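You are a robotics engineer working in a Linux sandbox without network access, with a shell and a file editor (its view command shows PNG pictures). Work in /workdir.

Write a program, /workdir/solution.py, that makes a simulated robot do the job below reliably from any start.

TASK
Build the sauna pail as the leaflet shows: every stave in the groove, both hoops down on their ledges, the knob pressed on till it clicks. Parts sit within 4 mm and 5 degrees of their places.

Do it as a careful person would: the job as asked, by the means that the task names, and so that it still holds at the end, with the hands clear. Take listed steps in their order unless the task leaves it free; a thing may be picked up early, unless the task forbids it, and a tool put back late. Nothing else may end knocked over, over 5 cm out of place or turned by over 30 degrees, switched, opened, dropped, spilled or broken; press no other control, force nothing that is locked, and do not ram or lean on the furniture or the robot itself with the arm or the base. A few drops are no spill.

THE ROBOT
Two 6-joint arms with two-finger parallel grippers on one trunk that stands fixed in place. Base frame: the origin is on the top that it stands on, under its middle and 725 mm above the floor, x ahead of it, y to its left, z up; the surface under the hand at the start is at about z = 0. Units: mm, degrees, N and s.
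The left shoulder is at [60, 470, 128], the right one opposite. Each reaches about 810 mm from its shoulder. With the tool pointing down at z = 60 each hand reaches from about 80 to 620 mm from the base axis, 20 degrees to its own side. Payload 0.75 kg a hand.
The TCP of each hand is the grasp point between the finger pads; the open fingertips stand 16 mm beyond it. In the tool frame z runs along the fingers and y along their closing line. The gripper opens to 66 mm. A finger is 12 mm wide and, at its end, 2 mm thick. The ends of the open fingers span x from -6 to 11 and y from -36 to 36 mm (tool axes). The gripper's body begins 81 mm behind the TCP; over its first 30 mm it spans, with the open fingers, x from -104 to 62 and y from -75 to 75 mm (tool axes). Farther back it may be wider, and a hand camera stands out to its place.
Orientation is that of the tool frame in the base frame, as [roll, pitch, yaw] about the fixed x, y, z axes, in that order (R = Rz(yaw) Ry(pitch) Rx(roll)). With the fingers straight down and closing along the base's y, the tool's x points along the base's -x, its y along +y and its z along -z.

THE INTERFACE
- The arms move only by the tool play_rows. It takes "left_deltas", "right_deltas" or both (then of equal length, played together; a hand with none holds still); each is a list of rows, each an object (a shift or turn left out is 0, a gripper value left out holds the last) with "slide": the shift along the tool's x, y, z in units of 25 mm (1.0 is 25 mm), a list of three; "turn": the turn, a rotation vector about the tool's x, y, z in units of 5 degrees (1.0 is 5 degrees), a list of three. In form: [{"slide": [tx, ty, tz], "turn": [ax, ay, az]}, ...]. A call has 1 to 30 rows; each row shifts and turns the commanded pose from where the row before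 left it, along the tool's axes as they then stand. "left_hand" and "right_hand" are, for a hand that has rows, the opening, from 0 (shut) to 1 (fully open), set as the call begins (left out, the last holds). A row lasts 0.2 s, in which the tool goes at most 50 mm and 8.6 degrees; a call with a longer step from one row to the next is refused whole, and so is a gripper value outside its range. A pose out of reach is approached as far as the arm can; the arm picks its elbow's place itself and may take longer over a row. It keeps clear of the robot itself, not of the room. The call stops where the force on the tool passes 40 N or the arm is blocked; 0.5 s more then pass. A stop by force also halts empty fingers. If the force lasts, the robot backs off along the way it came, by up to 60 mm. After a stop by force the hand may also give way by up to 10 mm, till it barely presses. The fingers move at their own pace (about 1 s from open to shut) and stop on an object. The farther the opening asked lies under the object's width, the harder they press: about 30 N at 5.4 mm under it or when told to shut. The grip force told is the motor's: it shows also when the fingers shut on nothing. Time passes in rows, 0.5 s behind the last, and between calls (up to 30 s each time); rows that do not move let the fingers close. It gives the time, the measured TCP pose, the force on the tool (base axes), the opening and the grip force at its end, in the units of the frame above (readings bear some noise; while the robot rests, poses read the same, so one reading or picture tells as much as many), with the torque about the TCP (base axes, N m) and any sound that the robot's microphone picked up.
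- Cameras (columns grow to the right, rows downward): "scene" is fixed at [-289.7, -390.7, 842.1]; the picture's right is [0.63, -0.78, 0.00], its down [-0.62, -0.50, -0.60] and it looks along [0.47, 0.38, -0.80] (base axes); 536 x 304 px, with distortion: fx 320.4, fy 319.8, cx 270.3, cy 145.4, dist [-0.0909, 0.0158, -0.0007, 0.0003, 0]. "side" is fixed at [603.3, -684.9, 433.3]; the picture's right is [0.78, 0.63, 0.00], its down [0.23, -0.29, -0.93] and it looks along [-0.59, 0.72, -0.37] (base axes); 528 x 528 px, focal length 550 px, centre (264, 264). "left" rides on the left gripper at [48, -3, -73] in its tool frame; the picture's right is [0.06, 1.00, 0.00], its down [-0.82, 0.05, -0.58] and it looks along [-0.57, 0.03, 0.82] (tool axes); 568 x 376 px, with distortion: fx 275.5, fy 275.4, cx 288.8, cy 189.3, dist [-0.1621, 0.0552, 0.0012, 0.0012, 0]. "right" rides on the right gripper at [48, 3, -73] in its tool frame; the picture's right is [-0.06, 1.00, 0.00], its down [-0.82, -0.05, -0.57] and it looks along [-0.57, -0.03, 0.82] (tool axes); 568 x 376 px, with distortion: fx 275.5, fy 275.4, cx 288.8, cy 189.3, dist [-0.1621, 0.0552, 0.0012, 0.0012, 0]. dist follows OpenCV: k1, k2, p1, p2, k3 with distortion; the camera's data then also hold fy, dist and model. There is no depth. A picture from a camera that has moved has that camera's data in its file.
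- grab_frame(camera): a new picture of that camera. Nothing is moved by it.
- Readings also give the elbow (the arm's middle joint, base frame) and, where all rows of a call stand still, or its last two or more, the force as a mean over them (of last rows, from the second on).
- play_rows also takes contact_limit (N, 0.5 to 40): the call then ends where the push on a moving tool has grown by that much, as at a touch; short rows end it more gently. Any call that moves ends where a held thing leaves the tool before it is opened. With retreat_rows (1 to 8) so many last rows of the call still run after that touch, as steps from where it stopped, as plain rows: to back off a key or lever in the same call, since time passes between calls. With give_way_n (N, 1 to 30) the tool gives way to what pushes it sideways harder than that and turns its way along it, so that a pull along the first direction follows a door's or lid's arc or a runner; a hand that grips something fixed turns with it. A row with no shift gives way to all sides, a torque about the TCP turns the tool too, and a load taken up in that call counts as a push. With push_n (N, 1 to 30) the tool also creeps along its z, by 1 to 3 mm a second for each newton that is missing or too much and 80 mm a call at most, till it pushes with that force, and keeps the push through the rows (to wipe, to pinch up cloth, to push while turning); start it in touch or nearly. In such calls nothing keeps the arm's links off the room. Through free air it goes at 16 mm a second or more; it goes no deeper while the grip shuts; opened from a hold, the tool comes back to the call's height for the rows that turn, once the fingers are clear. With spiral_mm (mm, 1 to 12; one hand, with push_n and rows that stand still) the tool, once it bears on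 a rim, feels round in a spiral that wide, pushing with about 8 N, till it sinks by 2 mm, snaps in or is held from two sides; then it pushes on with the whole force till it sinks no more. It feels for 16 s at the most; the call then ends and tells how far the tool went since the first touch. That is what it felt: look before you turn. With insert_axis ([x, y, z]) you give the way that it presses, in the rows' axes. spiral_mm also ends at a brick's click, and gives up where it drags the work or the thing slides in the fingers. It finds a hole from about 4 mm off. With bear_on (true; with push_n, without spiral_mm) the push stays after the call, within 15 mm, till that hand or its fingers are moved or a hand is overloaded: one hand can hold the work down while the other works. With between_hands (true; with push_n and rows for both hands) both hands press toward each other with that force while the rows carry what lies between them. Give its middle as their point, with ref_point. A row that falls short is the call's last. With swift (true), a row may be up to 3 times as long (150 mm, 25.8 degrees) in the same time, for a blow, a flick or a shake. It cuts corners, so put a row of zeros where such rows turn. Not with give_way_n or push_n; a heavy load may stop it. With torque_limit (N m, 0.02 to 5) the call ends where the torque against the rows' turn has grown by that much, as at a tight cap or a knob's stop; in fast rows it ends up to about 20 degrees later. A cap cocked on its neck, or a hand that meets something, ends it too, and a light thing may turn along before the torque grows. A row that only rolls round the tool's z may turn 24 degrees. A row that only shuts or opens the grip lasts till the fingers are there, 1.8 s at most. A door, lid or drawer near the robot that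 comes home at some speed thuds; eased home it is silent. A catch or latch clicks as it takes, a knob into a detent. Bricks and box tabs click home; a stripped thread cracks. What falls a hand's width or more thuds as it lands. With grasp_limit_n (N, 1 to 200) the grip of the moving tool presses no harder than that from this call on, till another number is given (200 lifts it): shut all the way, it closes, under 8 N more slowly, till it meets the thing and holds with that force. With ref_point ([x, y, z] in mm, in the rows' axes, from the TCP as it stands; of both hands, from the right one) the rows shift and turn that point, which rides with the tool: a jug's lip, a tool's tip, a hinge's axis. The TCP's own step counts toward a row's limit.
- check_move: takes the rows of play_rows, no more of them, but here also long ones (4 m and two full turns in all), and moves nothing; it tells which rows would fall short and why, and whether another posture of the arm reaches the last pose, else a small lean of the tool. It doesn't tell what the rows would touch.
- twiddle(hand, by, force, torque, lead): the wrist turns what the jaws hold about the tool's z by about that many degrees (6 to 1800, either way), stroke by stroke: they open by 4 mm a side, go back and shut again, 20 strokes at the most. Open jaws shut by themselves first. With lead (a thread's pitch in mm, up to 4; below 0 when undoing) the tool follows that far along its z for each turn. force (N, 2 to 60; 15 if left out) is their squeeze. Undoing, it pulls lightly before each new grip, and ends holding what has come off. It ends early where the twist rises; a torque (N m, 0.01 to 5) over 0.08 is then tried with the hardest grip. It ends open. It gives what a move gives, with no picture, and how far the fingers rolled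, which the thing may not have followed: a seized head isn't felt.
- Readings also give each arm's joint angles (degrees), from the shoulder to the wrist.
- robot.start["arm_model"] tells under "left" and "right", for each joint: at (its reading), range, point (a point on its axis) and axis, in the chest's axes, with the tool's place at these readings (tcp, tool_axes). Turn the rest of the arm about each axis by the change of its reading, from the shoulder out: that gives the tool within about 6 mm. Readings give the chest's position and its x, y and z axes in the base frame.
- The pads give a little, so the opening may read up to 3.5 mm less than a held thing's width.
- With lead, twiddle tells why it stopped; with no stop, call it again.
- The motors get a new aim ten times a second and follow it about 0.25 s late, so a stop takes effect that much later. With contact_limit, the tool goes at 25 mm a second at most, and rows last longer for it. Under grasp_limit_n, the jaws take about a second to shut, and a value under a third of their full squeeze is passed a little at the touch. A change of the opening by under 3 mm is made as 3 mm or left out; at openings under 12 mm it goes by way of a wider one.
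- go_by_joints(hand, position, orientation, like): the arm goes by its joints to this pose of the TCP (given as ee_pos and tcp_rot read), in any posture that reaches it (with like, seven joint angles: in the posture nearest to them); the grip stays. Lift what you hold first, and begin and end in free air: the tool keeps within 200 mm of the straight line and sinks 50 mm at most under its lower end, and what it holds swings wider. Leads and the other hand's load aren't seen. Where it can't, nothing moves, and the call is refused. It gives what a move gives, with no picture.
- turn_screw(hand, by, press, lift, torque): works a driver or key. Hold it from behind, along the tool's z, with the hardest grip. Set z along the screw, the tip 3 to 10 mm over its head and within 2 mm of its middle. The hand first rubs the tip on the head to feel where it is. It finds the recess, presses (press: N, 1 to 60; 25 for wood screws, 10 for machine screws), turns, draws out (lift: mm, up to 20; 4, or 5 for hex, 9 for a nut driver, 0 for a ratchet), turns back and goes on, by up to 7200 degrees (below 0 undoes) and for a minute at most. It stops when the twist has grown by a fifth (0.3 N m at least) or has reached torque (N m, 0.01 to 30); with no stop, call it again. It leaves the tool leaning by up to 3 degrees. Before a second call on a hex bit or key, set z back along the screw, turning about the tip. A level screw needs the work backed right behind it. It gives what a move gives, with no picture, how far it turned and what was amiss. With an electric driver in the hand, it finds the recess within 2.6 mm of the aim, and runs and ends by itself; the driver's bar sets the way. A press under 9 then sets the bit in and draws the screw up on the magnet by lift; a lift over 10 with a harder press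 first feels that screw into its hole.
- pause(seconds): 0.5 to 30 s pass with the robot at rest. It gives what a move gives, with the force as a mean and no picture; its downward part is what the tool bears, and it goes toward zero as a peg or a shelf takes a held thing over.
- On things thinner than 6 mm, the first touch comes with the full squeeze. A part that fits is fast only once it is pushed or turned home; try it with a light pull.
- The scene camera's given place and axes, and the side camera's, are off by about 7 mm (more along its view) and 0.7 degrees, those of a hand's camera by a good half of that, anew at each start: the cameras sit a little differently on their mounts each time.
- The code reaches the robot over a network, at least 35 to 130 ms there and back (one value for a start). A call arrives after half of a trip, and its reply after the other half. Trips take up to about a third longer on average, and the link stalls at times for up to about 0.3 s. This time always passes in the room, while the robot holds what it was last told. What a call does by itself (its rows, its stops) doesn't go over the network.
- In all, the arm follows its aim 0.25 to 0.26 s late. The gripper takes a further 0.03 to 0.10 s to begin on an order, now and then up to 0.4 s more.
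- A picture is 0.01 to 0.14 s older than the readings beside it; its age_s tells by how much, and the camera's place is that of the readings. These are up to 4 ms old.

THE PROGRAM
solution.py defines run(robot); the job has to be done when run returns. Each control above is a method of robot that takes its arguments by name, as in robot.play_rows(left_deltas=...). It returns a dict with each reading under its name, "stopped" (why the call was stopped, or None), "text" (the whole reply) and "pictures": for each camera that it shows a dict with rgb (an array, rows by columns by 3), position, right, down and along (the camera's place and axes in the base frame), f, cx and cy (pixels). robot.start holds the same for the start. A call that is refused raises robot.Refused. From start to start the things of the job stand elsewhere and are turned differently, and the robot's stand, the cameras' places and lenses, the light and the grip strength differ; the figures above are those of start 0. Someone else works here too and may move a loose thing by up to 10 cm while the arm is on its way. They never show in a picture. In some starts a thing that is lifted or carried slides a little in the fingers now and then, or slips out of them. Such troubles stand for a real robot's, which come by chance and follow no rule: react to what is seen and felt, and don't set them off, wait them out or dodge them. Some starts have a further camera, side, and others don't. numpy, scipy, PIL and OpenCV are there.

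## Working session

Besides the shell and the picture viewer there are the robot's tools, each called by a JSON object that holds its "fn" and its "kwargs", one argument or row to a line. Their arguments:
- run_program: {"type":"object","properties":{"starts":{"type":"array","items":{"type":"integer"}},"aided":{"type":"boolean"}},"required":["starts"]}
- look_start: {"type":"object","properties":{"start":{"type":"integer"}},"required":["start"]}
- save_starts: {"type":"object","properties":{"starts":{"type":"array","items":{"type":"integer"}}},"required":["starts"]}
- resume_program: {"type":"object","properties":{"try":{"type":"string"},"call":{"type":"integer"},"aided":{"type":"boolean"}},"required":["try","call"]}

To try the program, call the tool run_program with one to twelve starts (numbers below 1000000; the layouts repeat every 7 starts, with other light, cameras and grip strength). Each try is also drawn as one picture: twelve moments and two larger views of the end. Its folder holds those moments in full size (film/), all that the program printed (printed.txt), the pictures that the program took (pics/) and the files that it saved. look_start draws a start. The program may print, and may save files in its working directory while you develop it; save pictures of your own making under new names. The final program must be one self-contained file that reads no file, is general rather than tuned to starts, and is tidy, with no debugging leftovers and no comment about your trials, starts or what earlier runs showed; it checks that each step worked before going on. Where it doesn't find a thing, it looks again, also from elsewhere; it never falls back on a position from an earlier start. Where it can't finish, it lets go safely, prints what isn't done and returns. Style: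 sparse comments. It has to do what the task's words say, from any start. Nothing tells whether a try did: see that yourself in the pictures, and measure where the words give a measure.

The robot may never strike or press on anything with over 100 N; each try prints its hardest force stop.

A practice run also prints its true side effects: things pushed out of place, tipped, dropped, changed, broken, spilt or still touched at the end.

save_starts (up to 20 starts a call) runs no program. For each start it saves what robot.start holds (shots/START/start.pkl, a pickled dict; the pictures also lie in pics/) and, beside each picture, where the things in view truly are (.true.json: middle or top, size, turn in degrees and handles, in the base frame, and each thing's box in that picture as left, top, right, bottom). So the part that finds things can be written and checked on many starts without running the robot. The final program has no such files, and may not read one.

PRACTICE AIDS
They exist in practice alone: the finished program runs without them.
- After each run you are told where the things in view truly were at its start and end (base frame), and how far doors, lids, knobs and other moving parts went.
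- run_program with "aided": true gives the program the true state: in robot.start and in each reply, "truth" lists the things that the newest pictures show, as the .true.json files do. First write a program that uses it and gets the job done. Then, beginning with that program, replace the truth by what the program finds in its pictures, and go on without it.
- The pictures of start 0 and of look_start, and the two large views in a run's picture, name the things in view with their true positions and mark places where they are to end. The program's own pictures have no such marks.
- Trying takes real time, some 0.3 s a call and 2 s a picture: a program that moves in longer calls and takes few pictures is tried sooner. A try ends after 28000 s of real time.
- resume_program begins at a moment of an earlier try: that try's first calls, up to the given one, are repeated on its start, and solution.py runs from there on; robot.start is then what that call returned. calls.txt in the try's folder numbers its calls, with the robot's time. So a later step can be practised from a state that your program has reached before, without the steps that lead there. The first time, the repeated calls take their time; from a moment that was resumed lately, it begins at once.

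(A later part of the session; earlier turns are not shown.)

```bash
cd /workdir; wc -l dev/src/*; cat dev/build.py; cat dev/src/00_head.py dev/src/10_arm.py
```

```text
  120 dev/src/00_head.py
  241 dev/src/10_arm.py
  254 dev/src/20_view.py
   84 dev/src/30_shapes.py
  182 dev/src/40_find.py
  416 dev/src/50_cell.py
  193 dev/src/60_hoops.py
  129 dev/src/70_knob.py
   37 dev/src/90_run.py
 1656 total
import sys,glob,re
final='final' in sys.argv
extra=[a for a in sys.argv[1:] if a.endswith('.py')]
files=[f for f in sorted(glob.glob('/workdir/dev/src/*.py')) ]
s=''.join(open(f).read() for f in files)
open('/workdir/dev/lib.py','w').write(s)
s+=''.join(open(f).read() for f in extra)
if final:
    s=''.join(l for l in s.splitlines(True) if not l.rstrip().endswith('#DBG'))
    s=re.sub(r'\n{4,}','\n\n\n',s)
else:
    s+='''

_run = run
def run(robot):
    import traceback
    class Counted:
        def __getattr__(self, k):
            a = getattr(robot, k)
            if k in ('start', 'Refused'): return a
            def f(**kw):
                r = a(**kw); CALLS[0] += 1
                if 'truth' in r: LOG.append(dict(kind='truth', truth=r['truth']))
                heard = [l for l in r['text'].split('\\n') if any(w in l for w in ('sound', 'heard', 'click', 'thud', 'microphone'))]
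                if heard: note('   ~~', heard)
                return r
            return f
    try:
        _run(Counted())
    except Exception:
        traceback.print_exc(); note(traceback.format_exc())
    finally:
        pickle.dump(LOG, open('log.pkl', 'wb')); open('notes.txt', 'w').write('\\n'.join(NOTES) + '\\n')
'''
open('/workdir/solution.py','w').write(s)
"""Builds the sauna pail: handle stave, eleven staves, copper hoop, black hoop, knob."""
import copy
import itertools
import pickle  #DBG

import cv2
import numpy as np
from scipy.spatial import ConvexHull
from scipy.spatial.transform import Rotation

np.set_printoptions(precision=2, suppress=True, linewidth=200)  #DBG
LOG = []  #DBG
NOTES = []  #DBG
CALLS = [0]  #DBG
def note(*a): NOTES.append(' '.join('%.2f' % x if isinstance(x, float) else str(x) for x in a))  #DBG


class Trouble(Exception):
    """A step that did not work."""


# ---------------------------------------------------------------- geometry

UP, FLAT = np.array([0., 0., 1.]), np.array([1., 1., 0.])
DOWN = np.diag([-1., 1., -1.])


def vec(*a):
    return np.array(a, float)


def norm(v):
    return float(np.linalg.norm(v))


def unit(v):
    return v / np.linalg.norm(v, axis=-1, keepdims=True)


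def heading(a):
    return vec(np.cos(np.radians(a)), np.sin(np.radians(a)), 0)


def bearing(v):
    return float(np.degrees(np.arctan2(v[1], v[0])))


def wrap(a, period=360.):
    return (a + period / 2) % period - period / 2


def rot_x(a):
    c, s = np.cos(np.radians(a)), np.sin(np.radians(a))
    return np.array([[1, 0, 0], [0, c, -s], [0, s, c]])


def rot_y(a):
    c, s = np.cos(np.radians(a)), np.sin(np.radians(a))
    return np.array([[c, 0, s], [0, 1, 0], [-s, 0, c]])


def rot_z(a):
    c, s = np.cos(np.radians(a)), np.sin(np.radians(a))
    return np.array([[c, -s, 0], [s, c, 0], [0, 0, 1]])


def rot_of(v):
    return cv2.Rodrigues(np.radians(np.asarray(v, float)))[0]


def turn_of(R):
    return np.degrees(Rotation.from_matrix(R).as_rotvec())


class Pose:
    def __init__(self, p=(0, 0, 0), R=np.eye(3)):
        self.p, self.R = np.array(p, float), R

    def __matmul__(self, other):
        return Pose(self(other.p), self.R @ other.R)

    def __call__(self, points):
        return np.asarray(points) @ self.R.T + self.p

    def inv(self):
        return Pose(-self.R.T @ self.p, self.R.T)

    def shifted(self, d):
        return Pose(self.p + d, self.R)

    def nudged(self, x):
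        """Shifted by x[:3] and turned by x[3:], both in its own axes."""
        return self @ Pose(x[:3], rot_of(x[3:6]))

    def towards(self, other, t):
        return Pose(self.p + t * (other.p - self.p), self.R @ rot_of(t * turn_of(self.R.T @ other.R)))

    def gap(self, other):
        return norm(other.p - self.p), norm(turn_of(self.R.T @ other.R))


def standing(x, y, z, yaw):
    return Pose((x, y, z), rot_z(yaw))


def at_height(pose, z):
    return pose.shifted((z - pose.p[2]) * UP)


def level(pose, z):
    return standing(*pose.p[:2], z, bearing(pose.R[:, 0]))


def slant(pose):
    return float(np.degrees(np.arccos(min(pose.R[2, 2], 1))))


def leaning(towards, tilt, yaw):
    """The tool's axes: turned by yaw from straight down, then with the wrist tipped toward a bearing."""
    return rot_of(tilt * heading(towards + 90)) @ rot_z(yaw) @ DOWN


# ---------------------------------------------------------------- arms

UPPER_ARM, FOREARM, HAND = vec(59.55, 0, 300), 300., 199.8
JOINT_LOW = vec(-60, -100, 26, -170, 5, -171)
JOINT_HIGH = vec(76.0, 66, 174, 170, 122, 171)  # farther in, the waist meets the robot's body
FULL_OPEN = 66.
TIP = vec(3, 0, 16)


class Load:
    """What a hand holds: its pose in the tool's frame, where it was taken, and the least opening that it fills."""

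    def __init__(self, shape, pose, origin, width):
        self.shape, self.pose, self.origin, self.width = shape, pose, origin, width


class Arm:
    """One arm. Poses are true ones: the joint readings plus the calibrated offsets."""

    def __init__(self, robot, name):
        self.robot, self.name = robot, name
        self.side = 1 if name == 'left' else -1
        start = robot.start
        self.shoulder = vec(*start['arm_model'][name]['point'][1]) + vec(*start['chest position'])
        self.offsets = np.zeros(6)
        self.opening, self.load, self.clicked = FULL_OPEN, None, False
        self.read(start)
        self.command = self.reading
        self.stated_mount = self.reading.inv() @ picture_pose(start['pictures'][name])
        self.mount = self.stated_mount

    def forward(self, q, jacobian=False):
        s = -self.side
        waist = rot_z(s * q[0])
        elbow = self.shoulder + waist @ rot_y(q[1]) @ UPPER_ARM
        fore = waist @ rot_y(q[1] + q[2])
        wrist = elbow + FOREARM * fore[:, 2]
        hand = fore @ rot_z(s * q[3]) @ rot_y(q[4])
        pose = Pose(wrist + HAND * hand[:, 2], hand @ rot_z(s * q[5]))
        if not jacobian:
            return pose
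        axes = np.array([s * UP, waist[:, 1], waist[:, 1], s * fore[:, 2], hand[:, 1], s * hand[:, 2]])
        levers = pose.p - np.array([self.shoulder, self.shoulder, elbow, wrist, wrist, wrist])
        return pose, np.vstack([np.radians(np.cross(axes, levers)).T, axes.T])

    def inverse(self, pose):
        s = -self.side
        w = pose.p - HAND * pose.R[:, 2] - self.shoulder
        upper, lean = norm(UPPER_ARM), np.degrees(np.arctan2(UPPER_ARM[0], UPPER_ARM[2]))
        bend = np.arccos(np.clip((w @ w - upper ** 2 - FOREARM ** 2) / (2 * upper * FOREARM), -1, 1))
        shoulder = np.degrees(np.arctan2(norm(w[:2]), w[2])
                              - np.arctan2(FOREARM * np.sin(bend), upper + FOREARM * np.cos(bend))) - lean
        elbow = np.degrees(bend) + lean
        M = (rot_z(bearing(w)) @ rot_y(shoulder + elbow)).T @ pose.R
        return vec(s * bearing(w), shoulder, elbow, s * bearing(M[:2, 2]),
                   np.degrees(np.arccos(np.clip(M[2, 2], -1, 1))), s * bearing((-M[2, 0], M[2, 1])))

    def joints_for(self, pose):
        return self.inverse(pose) - self.offsets

    def slack(self, pose):
        """Degrees left to the nearest joint limit; below 0 where the pose is out of reach."""
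        q = self.joints_for(pose)
        return float(min((q - JOINT_LOW).min(), (JOINT_HIGH - q).min()))

    @property
    def pose(self):
        return self.forward(self.q + self.offsets)

    def read(self, reply):
        key = self.name + '_'
        self.reply = reply  #DBG
        self.reading = Pose(reply[key + 'ee_pos'],
                            Rotation.from_euler('xyz', reply[key + 'tcp_rot'], degrees=True).as_matrix())
        self.width = reply[key + 'width']
        self.force = vec(*reply.get(key + 'mean force', reply[key + 'force']))
        q = vec(*reply[key + 'joint angles'])[[0, 1, 3, 4, 5, 6]]
        pose, J = self.forward(q, True)
        miss = np.r_[self.reading.p - pose.p, turn_of(self.reading.R @ pose.R.T), np.zeros(6)]
        weight = np.r_[[.5] * 3, [1.] * 9]
        self.q = q + np.linalg.lstsq(np.vstack([J, np.eye(6)]) * weight[:, None], miss * weight, rcond=None)[0]

    @staticmethod
    def lags(q):
        """How far friction and weight leave each joint from its command, moving up and moving down in angle."""
        load = np.sin(np.radians(q[1] + 11))
        return vec(-.14, .55 * load - .1, .15, -.1, -.28, -.18), vec(.15, 1.4 * load + 1.55, .8, .11, .05, .17)

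    def commands_for(self, path):
        """Commanded poses that make the joints follow the path in spite of their friction."""
        held = self.inverse(self.command)
        rising, falling = self.lags(self.q)
        lag = np.clip(self.q - held, rising - .3, falling + .3)
        at, commands = self.q, []
        for i, q in enumerate(path):
            step = q - at
            rising, falling = self.lags(q)
            lag = np.where(step > .04, rising, np.where(step < -.04, falling, lag))
            if i == 0 and abs(at - lag - held).max() > .8:
                commands.append(at - lag)
            at = np.where(abs(step) > .04, q, at)
            commands.append(at - lag)
        return [self.forward(np.minimum(q, JOINT_HIGH + .5)) for q in commands]

    def rows_to(self, commands):
        """Rows in the steps that the robot rounds them to, each with the commanded pose it leads to."""
        rows, last = [], self.command
        for goal in commands:
            shift, turn = last.gap(goal)
            parts, begin = int(max(shift / 48, turn / 8.3)) + 1, last
            for i in range(1, parts + 1):
                delta = last.inv() @ begin.towards(goal, i / parts)
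                step = np.r_[delta.p.round(1), turn_of(delta.R).round(2)]
                last = last.nudged(step)
                rows.append(({'slide': (step[:3] / 25).tolist(), 'turn': (step[3:] / 5).tolist()}, last))
        return rows

    def take(self, reply, command):
        """Takes in a reply. Returns whether the rows ran to their end."""
        self.read(reply)
        short = any(line.startswith(self.name + ' hand out of reach') for line in reply['text'].split('\n'))
        done = not (reply['stopped'] or short)
        self.command = command if done else self.reading
        LOG.append(dict(kind='move', h=self.name, q=self.q, rep={k: v for k, v in reply.items() if k not in ('pictures', 'truth')}, cmd=(command.p, command.R)))  #DBG
        if not done: note('   !!', self.name, [l for l in reply['text'].split('\n') if 'stopped' in l or 'reach' in l])  #DBG
        self.clicked |= 'snap' in reply['text'] or 'click' in reply['text']
        if self.load and self.width < self.load.width:
            name, self.load = self.load.shape.name, None
            raise Trouble(f'the {name} slipped out of the {self.name} hand')
        return done

    def send(self, commands, rest=1, opening=None, **options):
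        rows = self.rows_to(commands + [commands[-1]] * rest)
        if opening is not None:
            self.opening = opening
        options[self.name + '_hand'] = self.opening / FULL_OPEN
        for i in range(0, len(rows), 30):
            part = rows[i:i + 30]
            reply = self.robot.play_rows(**{self.name + '_deltas': [row for row, _ in part]}, **options)
            if not self.take(reply, part[-1][1]):
                return False
        return True

    def jump(self, goal):
        """By the robot's own planner, after which the commanded pose is known exactly."""
        q = self.joints_for(goal)
        command = self.forward(q)
        reply = self.robot.go_by_joints(
            hand=self.name, position=command.p.tolist(), like=np.insert(q, 2, 0).tolist(),
            orientation=Rotation.from_matrix(command.R).as_euler('xyz', degrees=True).tolist())
        return self.take(reply, command)

    def path(self, goals, step=20.):
        """Joint angles along straight lines through the goals, rolling the way round that the wrist allows."""
        last, path = self.pose, []
        for goal in goals:
            change = self.joints_for(goal) - self.joints_for(last)
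            roll = self.side * (change[5] - change[0])
            unrolled = Pose(goal.p, rot_z(-roll) @ goal.R)
            shift, turn = last.gap(unrolled)
            n = int(max(shift / step, (turn + abs(roll)) / min(7., step / 2))) + 1
            for t in np.arange(1, n + 1) / n:
                between = last.towards(unrolled, t)
                path.append(self.joints_for(Pose(between.p, rot_z(t * roll) @ between.R)))
            last = goal
        return path

    def line(self, *goals, step=20., **options):
        path = self.path(goals, step)
        if min(min((q - JOINT_LOW).min(), (JOINT_HIGH - q).min()) for q in path) < -1: note('   !! path beyond limits', np.min(path, 0), np.max(path, 0))  #DBG
        if not self.send(self.commands_for(path), **options) and self.pose.gap(goals[-1])[0] > 25:
            raise Trouble(f'the {self.name} arm was stopped on its way')

    def within_reach(self, pose, toward, slack=2.):
        """The pose, drawn level toward a point as far as needed."""
        way = (toward - pose.p) * FLAT
        poses = [pose.shifted(t * way) for t in np.linspace(0, 1, 60)]
        return next((pose for pose in poses if self.slack(pose) > slack), poses[-1])

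    def grip(self, opening):
        self.load = None
        self.send([self.command], rest=5, opening=opening)

    def grasp(self, shape, thing, low, high):
        """Shuts on a thing at this pose; it has to leave an opening between low and high."""
        opening, pose = self.opening, self.pose.inv() @ thing
        self.grip(0)
        note('   width', self.width)  #DBG
        if not low < self.width < high:
            self.grip(opening)
            raise Trouble(f'the {self.name} hand missed the {shape.name}')
        self.load = Load(shape, pose, thing, low)

    def holding_at(self, thing):
        return thing @ self.load.pose.inv()

    @property
    def held(self):
        return self.pose @ self.load.pose

    def inch(self, goal, point, shift, gain=.5):
        """A small shift that also takes out a share of what a point of the tool now misses of its goal."""
        miss = goal(point) - self.pose(point)
        sweep = np.radians(-self.side * np.cross(UP, self.pose(point) - self.shoulder))  # per degree of the waist
        sideways = miss @ unit(sweep)
        rising, falling = self.lags(self.q)
        play = self.q[0] - self.inverse(self.command)[0] - (rising if sideways > 0 else falling)[0]
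        play *= .7 * (abs(sideways) > .35 and abs(play) > .08)
        self.send([self.command.shifted(shift + gain * miss + play * sweep)], rest=2)
        note('     inch', shift, '->', self.pose(point) - goal(point) - shift, turn_of(self.pose.R @ goal.R.T))  #DBG

    def lower(self, goal, point, heights, gain=.5):
        """Straight down to the first height above the goal, then on to the others in short, corrected steps."""
        self.line(goal.shifted((heights[0] + 8) * UP), goal.shifted(heights[0] * UP), step=6, rest=2)
        for i, (high, low) in enumerate(zip(heights, heights[1:])):
            self.inch(goal.shifted(high * UP), point, (low - high) * UP, gain if i else .8)
            if (self.pose(point) - goal(point))[2] > low + 5.5:
                raise Trouble(f'the {self.name} hand met something on its way down')

    def press(self, depth, force, step=3., drift=vec(0, 0, 0)):
        """Down by at most the depth, till something clicks or bears the force."""
        start, free, self.clicked = self.pose(TIP), self.force, False
        for i in range(30):
            miss = start + i * drift - self.pose(TIP)
            note('     press', self.pose(TIP), self.force - free, self.command.p - self.pose.p)  #DBG
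            if self.clicked or (self.force - free)[2] > force or miss[2] > depth:
                break
            if not self.send([self.command.shifted(np.clip(.3 * miss, -1, 1) * FLAT + drift - step * UP)], rest=2):
                break

    def look(self):
        picture = self.robot.grab_frame(camera=self.name)['pictures'][self.name]
        view = View(picture)
        self.q = view.q = self.inverse(view.pose @ self.stated_mount.inv())
        view.pose = self.pose @ self.mount
        view.fingers = [(FINGERS[s], self.pose @ Pose((0, s * self.width / 2, 0))) for s in (1, -1)]
        LOG.append(dict(kind='pic', h=self.name, pic=picture, q=view.q, width=self.width, pose=(view.pose.p, view.pose.R), off=self.offsets, mount=(self.mount.p, self.mount.R), smount=(self.stated_mount.p, self.stated_mount.R), n=len(NOTES)))  #DBG
        view.n = len(LOG) - 1; note('   pic', len(LOG) - 1, self.name, 'call', CALLS[0])  #DBG
        return view
```

```bash
cd /workdir; cat dev/src/50_cell.py
```

```text
# ---------------------------------------------------------------- the job

FOOT = vec(8, 0, 0)  # the middle of a stave's foot
CARRY_Z = 155.  # a foot at this height passes over every plain stave
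STAVE_SLIPS = combined(y=range(-7, 8), z=range(-18, 7), roll=range(-7, 8))
STAVE_TURNS = combined(y=range(-12, 13, 2), z=range(-18, 25, 2), roll=range(-45, 46, 3))
HOOP_SLIPS = combined(z=range(-14, 5, 2), roll=range(-9, 10, 2), pitch=range(-10, 5, 2))
PEG_SHIFTS = combined(range(-9, 10), range(-9, 10), (-2, 0, 2))
KNOB_SLIPS = combined(range(-6, 7, 2), range(-6, 7, 2), range(-12, 5, 2))


def stave_grip(shape, side, tilt):
    """The tool in a stave's frame, pinching its faces, with camera and wrist toward one side of it."""
    x, z = (5, 102) if shape is STAVE else (PEG_X, 144)
    return Pose((x, 0, z + tilt / 10), leaning(90 * side, tilt, 90 * side - 180)) @ Pose(-TIP)


class Job:
    def __init__(self, robot):
        self.robot = robot
        self.left, self.right = self.arms = Arm(robot, 'left'), Arm(robot, 'right')
        self.pail = self.pail_at_first = None
        self.knob = self.presser = None  # the knob's pose once it is on the peg, and the arm that put it there
        self.racks = {}
        self.racked = {arm: rack_layout(arm is self.left) for arm in self.arms}
        self.placed = {}  # slot: shape and pose in the pail's frame
        self.carried = set()  # hoops that have been taken toward the pail

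    def other(self, arm):
        return self.left if arm is self.right else self.right

    def scene(self):
        picture = self.robot.grab_frame(camera='scene')['pictures']['scene']
        LOG.append(dict(kind='scene', pic=picture)); note('   scene', len(LOG) - 1)  #DBG
        return View(picture)

    def park(self, arm):
        goal = Pose((250, 400 * arm.side, 310), DOWN)
        if arm.pose.gap(goal)[0] > 30:
            if arm.pose.p[2] < 200:
                arm.line(arm.pose.shifted(50 * UP), step=12)
            arm.line(arm.within_reach(at_height(arm.pose, max(arm.pose.p[2], 255)), goal.p), step=30)
            arm.line(goal, step=35, opening=FULL_OPEN)

    def put_back(self, arm):
        shape, origin = arm.load.shape, arm.load.origin
        stave, home = shape in (STAVE, HANDLE), arm.holding_at(origin)
        if norm((arm.pose.p - home.p)[:2]) > 15:
            height = home.p[2] + (CARRY_Z - RACK_Z if stave else 225)
            arm.line(arm.within_reach(at_height(arm.pose, height), home.p), at_height(home, height))
        if stave:
            for x, y in ((0, 0), (0, 0), (1.5, 0), (-1.5, 0), (0, 1.5), (0, -1.5)):
                arm.line(arm.holding_at(origin.shifted(32 * UP)), step=10, rest=2)
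                self.see_held(arm, arm.look())
                if self.seat_stave(arm, origin @ Pose((x, y, 0)), SLAT_HEIGHT):
                    break
        else:
            arm.lower(home, TIP, (20, 14, 7, 1))
        arm.grip(min(arm.width + 20, FULL_OPEN))

    def let_go(self):
        """Puts what the hands hold back where it was taken, and parks them."""
        for arm in sorted(self.arms, key=lambda arm: bool(arm.load)):
            if arm.load:
                self.put_back(arm)
            self.park(arm)

    def attempt(self, step, *args, tries=6):
        for tried in range(1, tries + 1):
            try:
                if tried > 1:
                    self.let_go()
                return step(*args)
            except Trouble as trouble:
                note('   TROUBLE', trouble)  #DBG
                if tried == tries:
                    raise
                print(f'Trying again, as {trouble}.')

    def vantage(self, arm, target, axes, distance, above=12.):
        """The tool's pose from which its camera sees the target, so many degrees above the picture's middle."""
        camera = axes @ arm.mount.R
        return Pose(target - distance * camera @ rot_x(above)[:, 2], camera) @ arm.mount.inv()

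    def standing_staves(self):
        return ([(shape, self.pail @ pose) for shape, pose in self.placed.values()]
                + [(shape, rack @ pose) for arm, rack in self.racks.items() for shape, pose in self.racked[arm]])

    def room(self, points):
        """How far the points keep from the trunk, the racks and the pail."""
        columns = [((0, 0), 45, 500), (self.pail.p, RING_OUTER, TOP_Z if self.placed else RIM_Z)]
        if self.placed:
            columns.append(((self.pail @ slot(0)).p, 28, FLOOR_Z + PEG_Z))
        gaps = [np.maximum(np.linalg.norm(points[:, :2] - middle[:2], axis=1) - radius, points[:, 2] - top)
                for middle, radius, top in columns]
        gaps += [(abs(rack.inv()(points)) - (75, 60, STAVE_HEIGHT if self.racked[arm] else SLAT_HEIGHT)).max(1)
                 for arm, rack in self.racks.items()]
        return np.min(gaps)

    def strain(self, arm, *tools, opening=None):
        """A cost for poses that are out of reach or too near to something. With an opening, the fingers count too."""
        body = np.concatenate([tool(HAND_BODY) for tool in tools])
        room = min(self.room(body), body[:, 2].min())
        if opening:
            fingers = FINGER_BACKS + np.sign(FINGER_BACKS) * (0, opening / 2, 0)
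            room = min(room, *(self.room(tool(fingers)) for tool in tools))
        return 20 * max(2 - min(map(arm.slack, tools)), 0) + 4 * max(10 - room, 0)

    # ------------------------------------------------------------ getting ready

    def calibrate(self):
        """Finds the pail's bottom and, from many views of it, what the joint readings are off by."""
        for arm in self.arms:
            arm.jump(arm.pose.shifted(20 * UP))
            self.park(arm)
        sightings = []
        for arm in self.arms:
            own = self.sight_disc(arm)
            _, corrections, agreeing = calibrate(own) if own else (None, None, 0)
            if agreeing < max(4, len(own) - 1):
                raise Trouble(f'the {arm.name} hand got no steady view of the bottom')
            arm.offsets = corrections[arm][:6]
            sightings += own
        pail, corrections, agreeing = calibrate(sightings)
        if agreeing < len(sightings) - 2:
            raise Trouble('the hands do not agree on where the bottom is')
        self.pail = self.pail_at_first = standing(*pail.p, wrap(bearing(pail.R[:, 0]), 30))
        for arm in self.arms:
            arm.offsets, arm.mount = corrections[arm][:6], arm.mount.nudged(corrections[arm][6:])

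    def sight_disc(self, arm):
        middle, _ = spot_disc(self.scene(), vec(190, 0, RIM_Z), 220)
        note('scene disc', middle)  #DBG
        views, sightings = [], []
        for towards, tilt, yaw in ((20, 22, 0), (70, 30, 45), (60, 25, 100), (20, 28, 60), (-10, 32, 5),
                                   (10, 30, -45), (45, 22, -90), (75, 30, -30)):
            goals = (self.vantage(arm, middle, leaning(towards * arm.side, t, yaw * arm.side), 275, 14)
                     for t in (tilt, tilt + 7, tilt + 14))
            goal = next((goal for goal in goals if arm.slack(goal) > 0 and goal.p[2] > 170), None)
            if goal:
                if not views:
                    arm.line(arm.within_reach(at_height(goal, 280), arm.shoulder, 8), step=35)
                arm.line(goal, step=30, rest=2)
                views.append(arm.look())
        self.park(arm)
        if views:
            arm.mount = fit_mount(arm, views) or arm.mount
        for view in views:
            view.pose = arm.forward(view.q) @ arm.mount
            fit = fit_disc(view, middle, 110, (30, 30, 20, 6, 6, 15))
            note('  disc', (fit.share, fit.count) if fit else None)  #DBG
            if fit:
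                sightings.append((arm, view.q, view.pose.inv() @ fit.pose))
        return sightings

    def find_rack(self, arm):
        middle = vec(self.pail_at_first.p[0] + 60, self.pail_at_first.p[1] + 240 * arm.side, RACK_Z + STAVE_HEIGHT)
        for shift, yaw in ((0, 0), (0, 60), (60, -30), (-60, 20)):
            target = middle + (0, shift, 0)
            goal = self.vantage(arm, target, leaning(30 * arm.side, 10, yaw * arm.side), 230, 18)
            arm.line(arm.within_reach(goal, arm.shoulder + (200, 0, 0)), step=30, rest=2)
            fit = fit_rack(arm.look(), self.racked[arm], target, 120)
            if fit:
                self.racks[arm] = level(fit.pose, RACK_Z)
                return
        raise Trouble(f'the {arm.name} rack was not found')

    def see_pail(self, view, held=(), needed=.42):
        """Brings the pail's pose up to date from a close view. Tells whether the view agrees with it."""
        def walled(points):
            return np.isin(np.round(np.arctan2(points[:, 1], points[:, 0]) * 6 / np.pi) % 12, list(self.placed))

        shapes = [RING, DISC.only(lambda p: ~walled(p)), Shape.joined([(DISC.only(walled), Pose())])]
        others = [(shape, pose @ Pose((1, 0, 0))) for shape, pose in self.standing_staves()] + list(held)
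        turns = [0] if self.placed else (0, 6, -6, 12, -12)
        fit = max((Fit(view, shapes, level(self.pail, RIM_Z) @ Pose(R=rot_z(turn)), (3, 3, .5, .15, .15, 1.5), others,
                       reaches=(8, 5, 2.5, 1.5)) for turn in turns), key=lambda fit: fit.share)
        note('   pail', fit.share, fit.count, fit.pose.p, turn_of(fit.pose.R), '+-', fit.doubt())  #DBG
        agrees = fit.share > needed and fit.count > 12 and (not self.placed or norm(fit.pose.p - self.pail.p) < 6)
        if agrees:
            self.pail = fit.pose
        return agrees

    def find_pail(self, arm):
        """Looks for the pail afresh, as it may have been moved."""
        for yaw, tilt in ((0, 20), (60, 25), (-60, 25)):
            goal = self.vantage(arm, self.pail.p, leaning(40 * arm.side, tilt, yaw * arm.side), 370, 14)
            arm.line(arm.within_reach(at_height(arm.pose, 260), goal.p),
                     arm.within_reach(goal, arm.shoulder + (250, 0, 0)), step=25, rest=2, opening=FULL_OPEN)
            view, before = arm.look(), self.pail
            if self.placed:
                whole = Shape.joined([*self.placed.values(), (DISC, Pose())])
                for span in (110, 10):
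                    self.pail = slid(view, whole, self.pail, span, turns=range(-15, 16, 3))
            else:
                fit = fit_disc(view, self.pail.p, 130, (10, 10, 2, .5, .5, 15))
                self.pail = standing(*fit.pose.p, wrap(bearing(fit.pose.R[:, 0]) - 10, 30) + 10) if fit else before
            if self.see_pail(view):
                return
            self.pail = before
        raise Trouble('the pail was not found')

    def move_pail(self):
        """Draws the empty pail a little away from the trunk, so that the arms reach every slot."""
        arm, (left, right) = self.right, (self.racks[arm].p[1] for arm in self.arms)
        between, free = (left + right) / 2, max((left - right) / 2 - 205, 0)
        goal = standing(min(238, self.pail_at_first.p[0] + 68), between - np.clip(between, -free, free), RIM_Z, 15)
        for tried in range(6):
            grip = Pose(R=rot_z(-25 - bearing(self.pail.R[:, 0]))) @ Pose((93.1, 0, 5), leaning(0, 0, 90))
            arm.line((level(self.pail, RIM_Z) @ grip).shifted(150 * UP), step=30, opening=40, rest=2)
            if not self.see_pail(arm.look()):
                self.find_pail(arm)
                continue
            pail = level(self.pail, RIM_Z)
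            shift, turn = pail.gap(goal)
            note('drag', shift, turn)  #DBG
            if shift < 4 + 1.5 * tried and turn < 2.5 + tried / 2:
                return self.park(arm)
            arm.line((pail @ grip).shifted(35 * UP), opening=14)
            arm.lower(pail @ grip, TIP, (20, 14, 0))
            arm.grip(0)
            note('   width', arm.width)  #DBG
            if 1.5 < arm.width < 6:
                arm.line(goal @ grip, step=5, rest=2)
                self.pail = arm.pose @ grip.inv()
            arm.grip(14)
            arm.line(arm.pose.shifted(30 * UP), step=10)
        raise Trouble('the bottom could not be drawn within reach')

    # ------------------------------------------------------------ staves

    def plan_stave(self, arm, k):
        """Which stave to take for a slot, and how to hold it."""
        shape, place = HANDLE if k == 0 else STAVE, level(self.pail, RIM_Z) @ slot(k)
        options = []
        for side, tilt in itertools.product((1, -1), range(0, 45, 2)):
            if k in (1, 2, 10, 11) and side != arm.side or k in (1, 11) and tilt < 12:
                continue  # the hand has to lean away from the handle
            grip = stave_grip(shape, side, tilt)
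            high = place @ Pose((5, 0, 50)) @ grip
            slack = min(map(arm.slack, (place @ grip, high, high.shifted(.02 * (high.p - arm.shoulder)))))
            for item in self.racked[arm]:
                if item[0] is shape:
                    tool = self.racks[arm] @ item[1] @ grip
                    both = min(slack, *(arm.slack(tool.shifted(z * UP)) - 1 for z in (0, 120)))
                    beside = item[1].p + (0, 60 * side, 0)
                    crowded = tilt > 20 and any(norm(pose.p - beside) < 1 for _, pose in self.racked[arm])
                    cost = (abs(tilt - 10) + 8 * ((k + side) % 12 in self.placed) + 40 * max(.6 - both, 0)
                            + 50 * crowded + 8 * max(2 - slack, 0) + side * (tool.p[0] - self.racks[arm].p[0]) / 30)
                    options.append((cost, both, item, grip))
        _, slack, item, grip = min(options, key=lambda option: option[0])
        note('== slot', k, arm.name, 'side', -int(np.sign(grip.R[1, 2] or 1)), 'tilt', round(180 - slant(grip)), 'slack', slack, item[1].p)  #DBG
        if slack < -.5:
            raise Trouble(f'slot {k} is out of reach')
        return item, grip

    def take_stave(self, arm, item, grip):
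        shape, pose = item[0], self.racks[arm] @ item[1]
        others = [other for other in self.standing_staves() if norm(other[1].p - pose.p) > 1]
        above = (pose @ grip).shifted((37 if shape is STAVE else 60) * UP)
        arm.line(at_height(above, max(above.p[2], 235)), above, step=30, opening=36, rest=2)
        moves = combined(range(-8, 9), range(-12, 13), (-2, 0, 2))
        fit = refit(arm.look(), shape, pose, FOOT, moves, (3, 3, 1.2, .5, .5, 3), others, above=35)
        note('   rack stave', fit.share, fit.count, (pose.inv() @ fit.pose).p, turn_of(pose.R.T @ fit.pose.R))  #DBG
        if fit.share < .4:
            raise Trouble('a stave is not where it was')
        arm.lower(fit.pose @ grip, TIP, (10, 5, 0))
        arm.grasp(shape, fit.pose, 5, 14)
        held = arm.load.pose
        arm.load.pose = held.shifted(-held(grip(TIP)) * (0, 1, 0))
        arm.line(arm.pose.shifted(22 * UP), step=6)
        arm.line(at_height(fit.pose, CARRY_Z) @ grip, rest=2)
        self.see_held(arm, arm.look())

    def see_held(self, arm, view, slips=STAVE_SLIPS):
        """Finds how the stave sits in the fingers now."""
        before = arm.load.pose  #DBG
        pinch = arm.load.pose.inv()(TIP)
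        for moves, sigma, needed in ((slips, (1, 1.5, 2, 1, .7, 1), .4), (STAVE_TURNS, (1, 4, 6, 10, .7, 1), .6)):
            fit = refit(view, arm.load.shape, arm.held, pinch, moves, sigma, above=RIM_Z + 3)
            if fit.share > needed:
                arm.load.pose = arm.pose.inv() @ fit.pose
                break
        note('   in hand', fit.share, fit.count, (before.inv() @ arm.load.pose).p, turn_of(before.R.T @ arm.load.pose.R), '+-', fit.doubt((0, 0, -105)))  #DBG

    def see_placed(self, view, k, held=()):
        shape, pose = self.placed[k]
        others = [(s, self.pail @ p) for j, (s, p) in self.placed.items() if j != k] + list(held)
        moves = combined(range(-2, 3, 2), range(-4, 5, 2), [0] if held else range(0, 28, 2))
        fit = refit(view, shape, self.pail @ pose, FOOT, moves, (.7, 1, 1, .3, .5, .5), others, RIM_Z + 3)
        now = slot(k).inv() @ self.pail.inv() @ fit.pose  #DBG
        note('   placed', k, fit.share, fit.count, now.p, turn_of(now.R))  #DBG
        seen = fit.share > .45 and fit.count > 20
        if seen:
            self.placed[k] = shape, self.pail.inv() @ fit.pose
        return seen

    def gap_middle(self, view, k, held):
        """How far along the groove the stave should stand from its slot's middle."""
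        aside = {}
        for side in (1, -1):
            j = (k + side) % 12
            if j in self.placed:
                self.see_placed(view, j, held)
                aside[side] = (slot(j).inv() @ self.placed[j][1])(vec(5, 0, 60))[1]
        note('   aside', aside)  #DBG
        if len(aside) == 2:
            return (aside[1] + aside[-1]) / 2
        return sum(side * np.clip(side * value, -1.5, 0) for side, value in aside.items())

    def set_stave(self, arm, k):
        def tool(out, aside, height):
            """With the foot so far out from the slot, along it and above the rim."""
            return arm.holding_at(self.pail @ slot(k) @ Pose((out, aside, RIM_Z - FLOOR_Z + height)))

        def wide_of(height):
            """Clear of the neighbours: outside them, and away from one that stands alone."""
            before, after = ((k + side) % 12 in self.placed for side in (-1, 1))
            tools = [tool(out, 6 * (before - after), height) for out in (15 + 5 * (before and after), 15, 11, 8, 5)]
            return next((pose for pose in tools if arm.slack(pose) > 0), tools[-1])

        def overhead():
            return arm.within_reach(wide_of(CARRY_Z - RIM_Z), arm.load.origin.p, 0)

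        def sees_slot(needed):
            arm.line(wide_of(30), step=15, rest=2)
            view = arm.look()
            self.see_held(arm, view)
            if slant(arm.held) > 15:
                raise Trouble('the stave has turned in the fingers')
            return view if self.see_pail(view, [(arm.load.shape, arm.held)], needed) else None

        arm.line(overhead(), step=25)
        for out, along in ((.5, 0), (.5, 0), (.5, 2), (.5, -2), (1.4, 0), (-.4, 0), (.5, 4), (.5, -4)):
            view = sees_slot(.42)
            if not view:
                arm.line(overhead(), arm.holding_at(at_height(arm.load.origin, CARRY_Z)))
                self.find_pail(self.other(arm))
                if not self.placed:
                    self.move_pail()
                self.park(self.other(arm))
                arm.line(overhead())
                view = sees_slot(.3)
            if not view:
                raise Trouble(f'slot {k} is not seen')
            aside = self.gap_middle(view, k, [(arm.load.shape, arm.held)]) + along
            arm.line(tool(4.5, aside, 22), step=8)
            if self.seat_stave(arm, self.pail @ slot(k) @ Pose((0, aside, 0)), RIM_Z - FLOOR_Z, out):
                return aside
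            arm.line(tool(.5, aside, 14), step=8)
        raise Trouble(f'the stave for slot {k} does not enter the groove')

    def seat_stave(self, arm, place, rim, out=0.):
        """Takes the stave down past a rim in steps, until one falls short. Tells whether it is down."""
        foot = arm.load.pose(FOOT)
        arm.lower(arm.holding_at(place @ Pose((out, 0, rim))), foot, (11, 7, 4, 1.5))
        note('   at rim', place.inv()(arm.pose(foot)) - FOOT - (0, 0, rim))  #DBG
        height = place.inv()(arm.pose(foot))[2]
        for goal, wide in ((.85 * rim, out), (.65 * rim, out / 2), (.38 * rim, 0), (1.5, 0)):
            arm.inch(arm.holding_at(place @ Pose((wide, 0, height))), foot, (goal - height) * UP, .4)
            height = place.inv()(arm.pose(foot))[2]
            if height > goal + 3.5:
                break
        self.see_held(arm, arm.look(), combined(z=range(-6, 20)))
        note('   depth', 26 - height, 'seated', place.inv()(arm.held(FOOT)) - FOOT, slant(arm.held))  #DBG
        return place.inv()(arm.held(FOOT))[2] < rim / 3

    def check_stave(self, arm, k, grip):
        """Looks whether the stave stands on the groove's floor, and presses it down if it is high."""
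        for allowed in (3, 4.5, 6):
            view = arm.look()
            self.see_pail(view)
            seen = self.see_placed(view, k)
            shape, pose = self.placed[k]
            high = (slot(k).inv() @ pose).p[2]
            if seen and high < allowed:
                return
            above = arm.pose
            if seen:
                top = vec(5, 0, STAVE_HEIGHT) if shape is STAVE else vec(PEG_X, 0, PEG_Z)
                arm.grip(0)
                arm.lower(self.pail @ pose @ Pose(top, grip.R) @ Pose(-TIP), TIP, (7, 4))
                arm.press(high + 5, 10)
                self.placed[k] = shape, at_height(pose, FLOOR_Z - RIM_Z)
            arm.line(above.shifted(15 * UP), step=10, rest=2, opening=36)
        raise Trouble(f'the stave in slot {k} is not seen standing in the groove')

    def move_stave(self, arm, k):
        if arm not in self.racks:
            self.find_rack(arm)
        item, grip = self.plan_stave(arm, k)
        try:
            self.take_stave(arm, item, grip)
        except Trouble:
            self.let_go()
            del self.racks[arm]
            raise
        aside = self.set_stave(arm, k)
        arm.grip(28)
        self.racked[arm].remove(item)
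        self.placed[k] = item[0], slot(k) @ Pose((0, aside, 0))
        return grip

    def stave(self, arm, k):
        grip = self.attempt(self.move_stave, arm, k)
        arm.line(arm.pose.shifted((65 if k == 0 else 50) * UP), step=12, rest=2)
        self.check_stave(arm, k, grip)
        arm.line(arm.within_reach(at_height(arm.pose, 240), self.racks[arm].p, 0), step=25)

    def staves(self, arm, slots):
        for k in slots:
            self.stave(arm, k)
            save(self, k)  #DBG
        self.park(arm)
```

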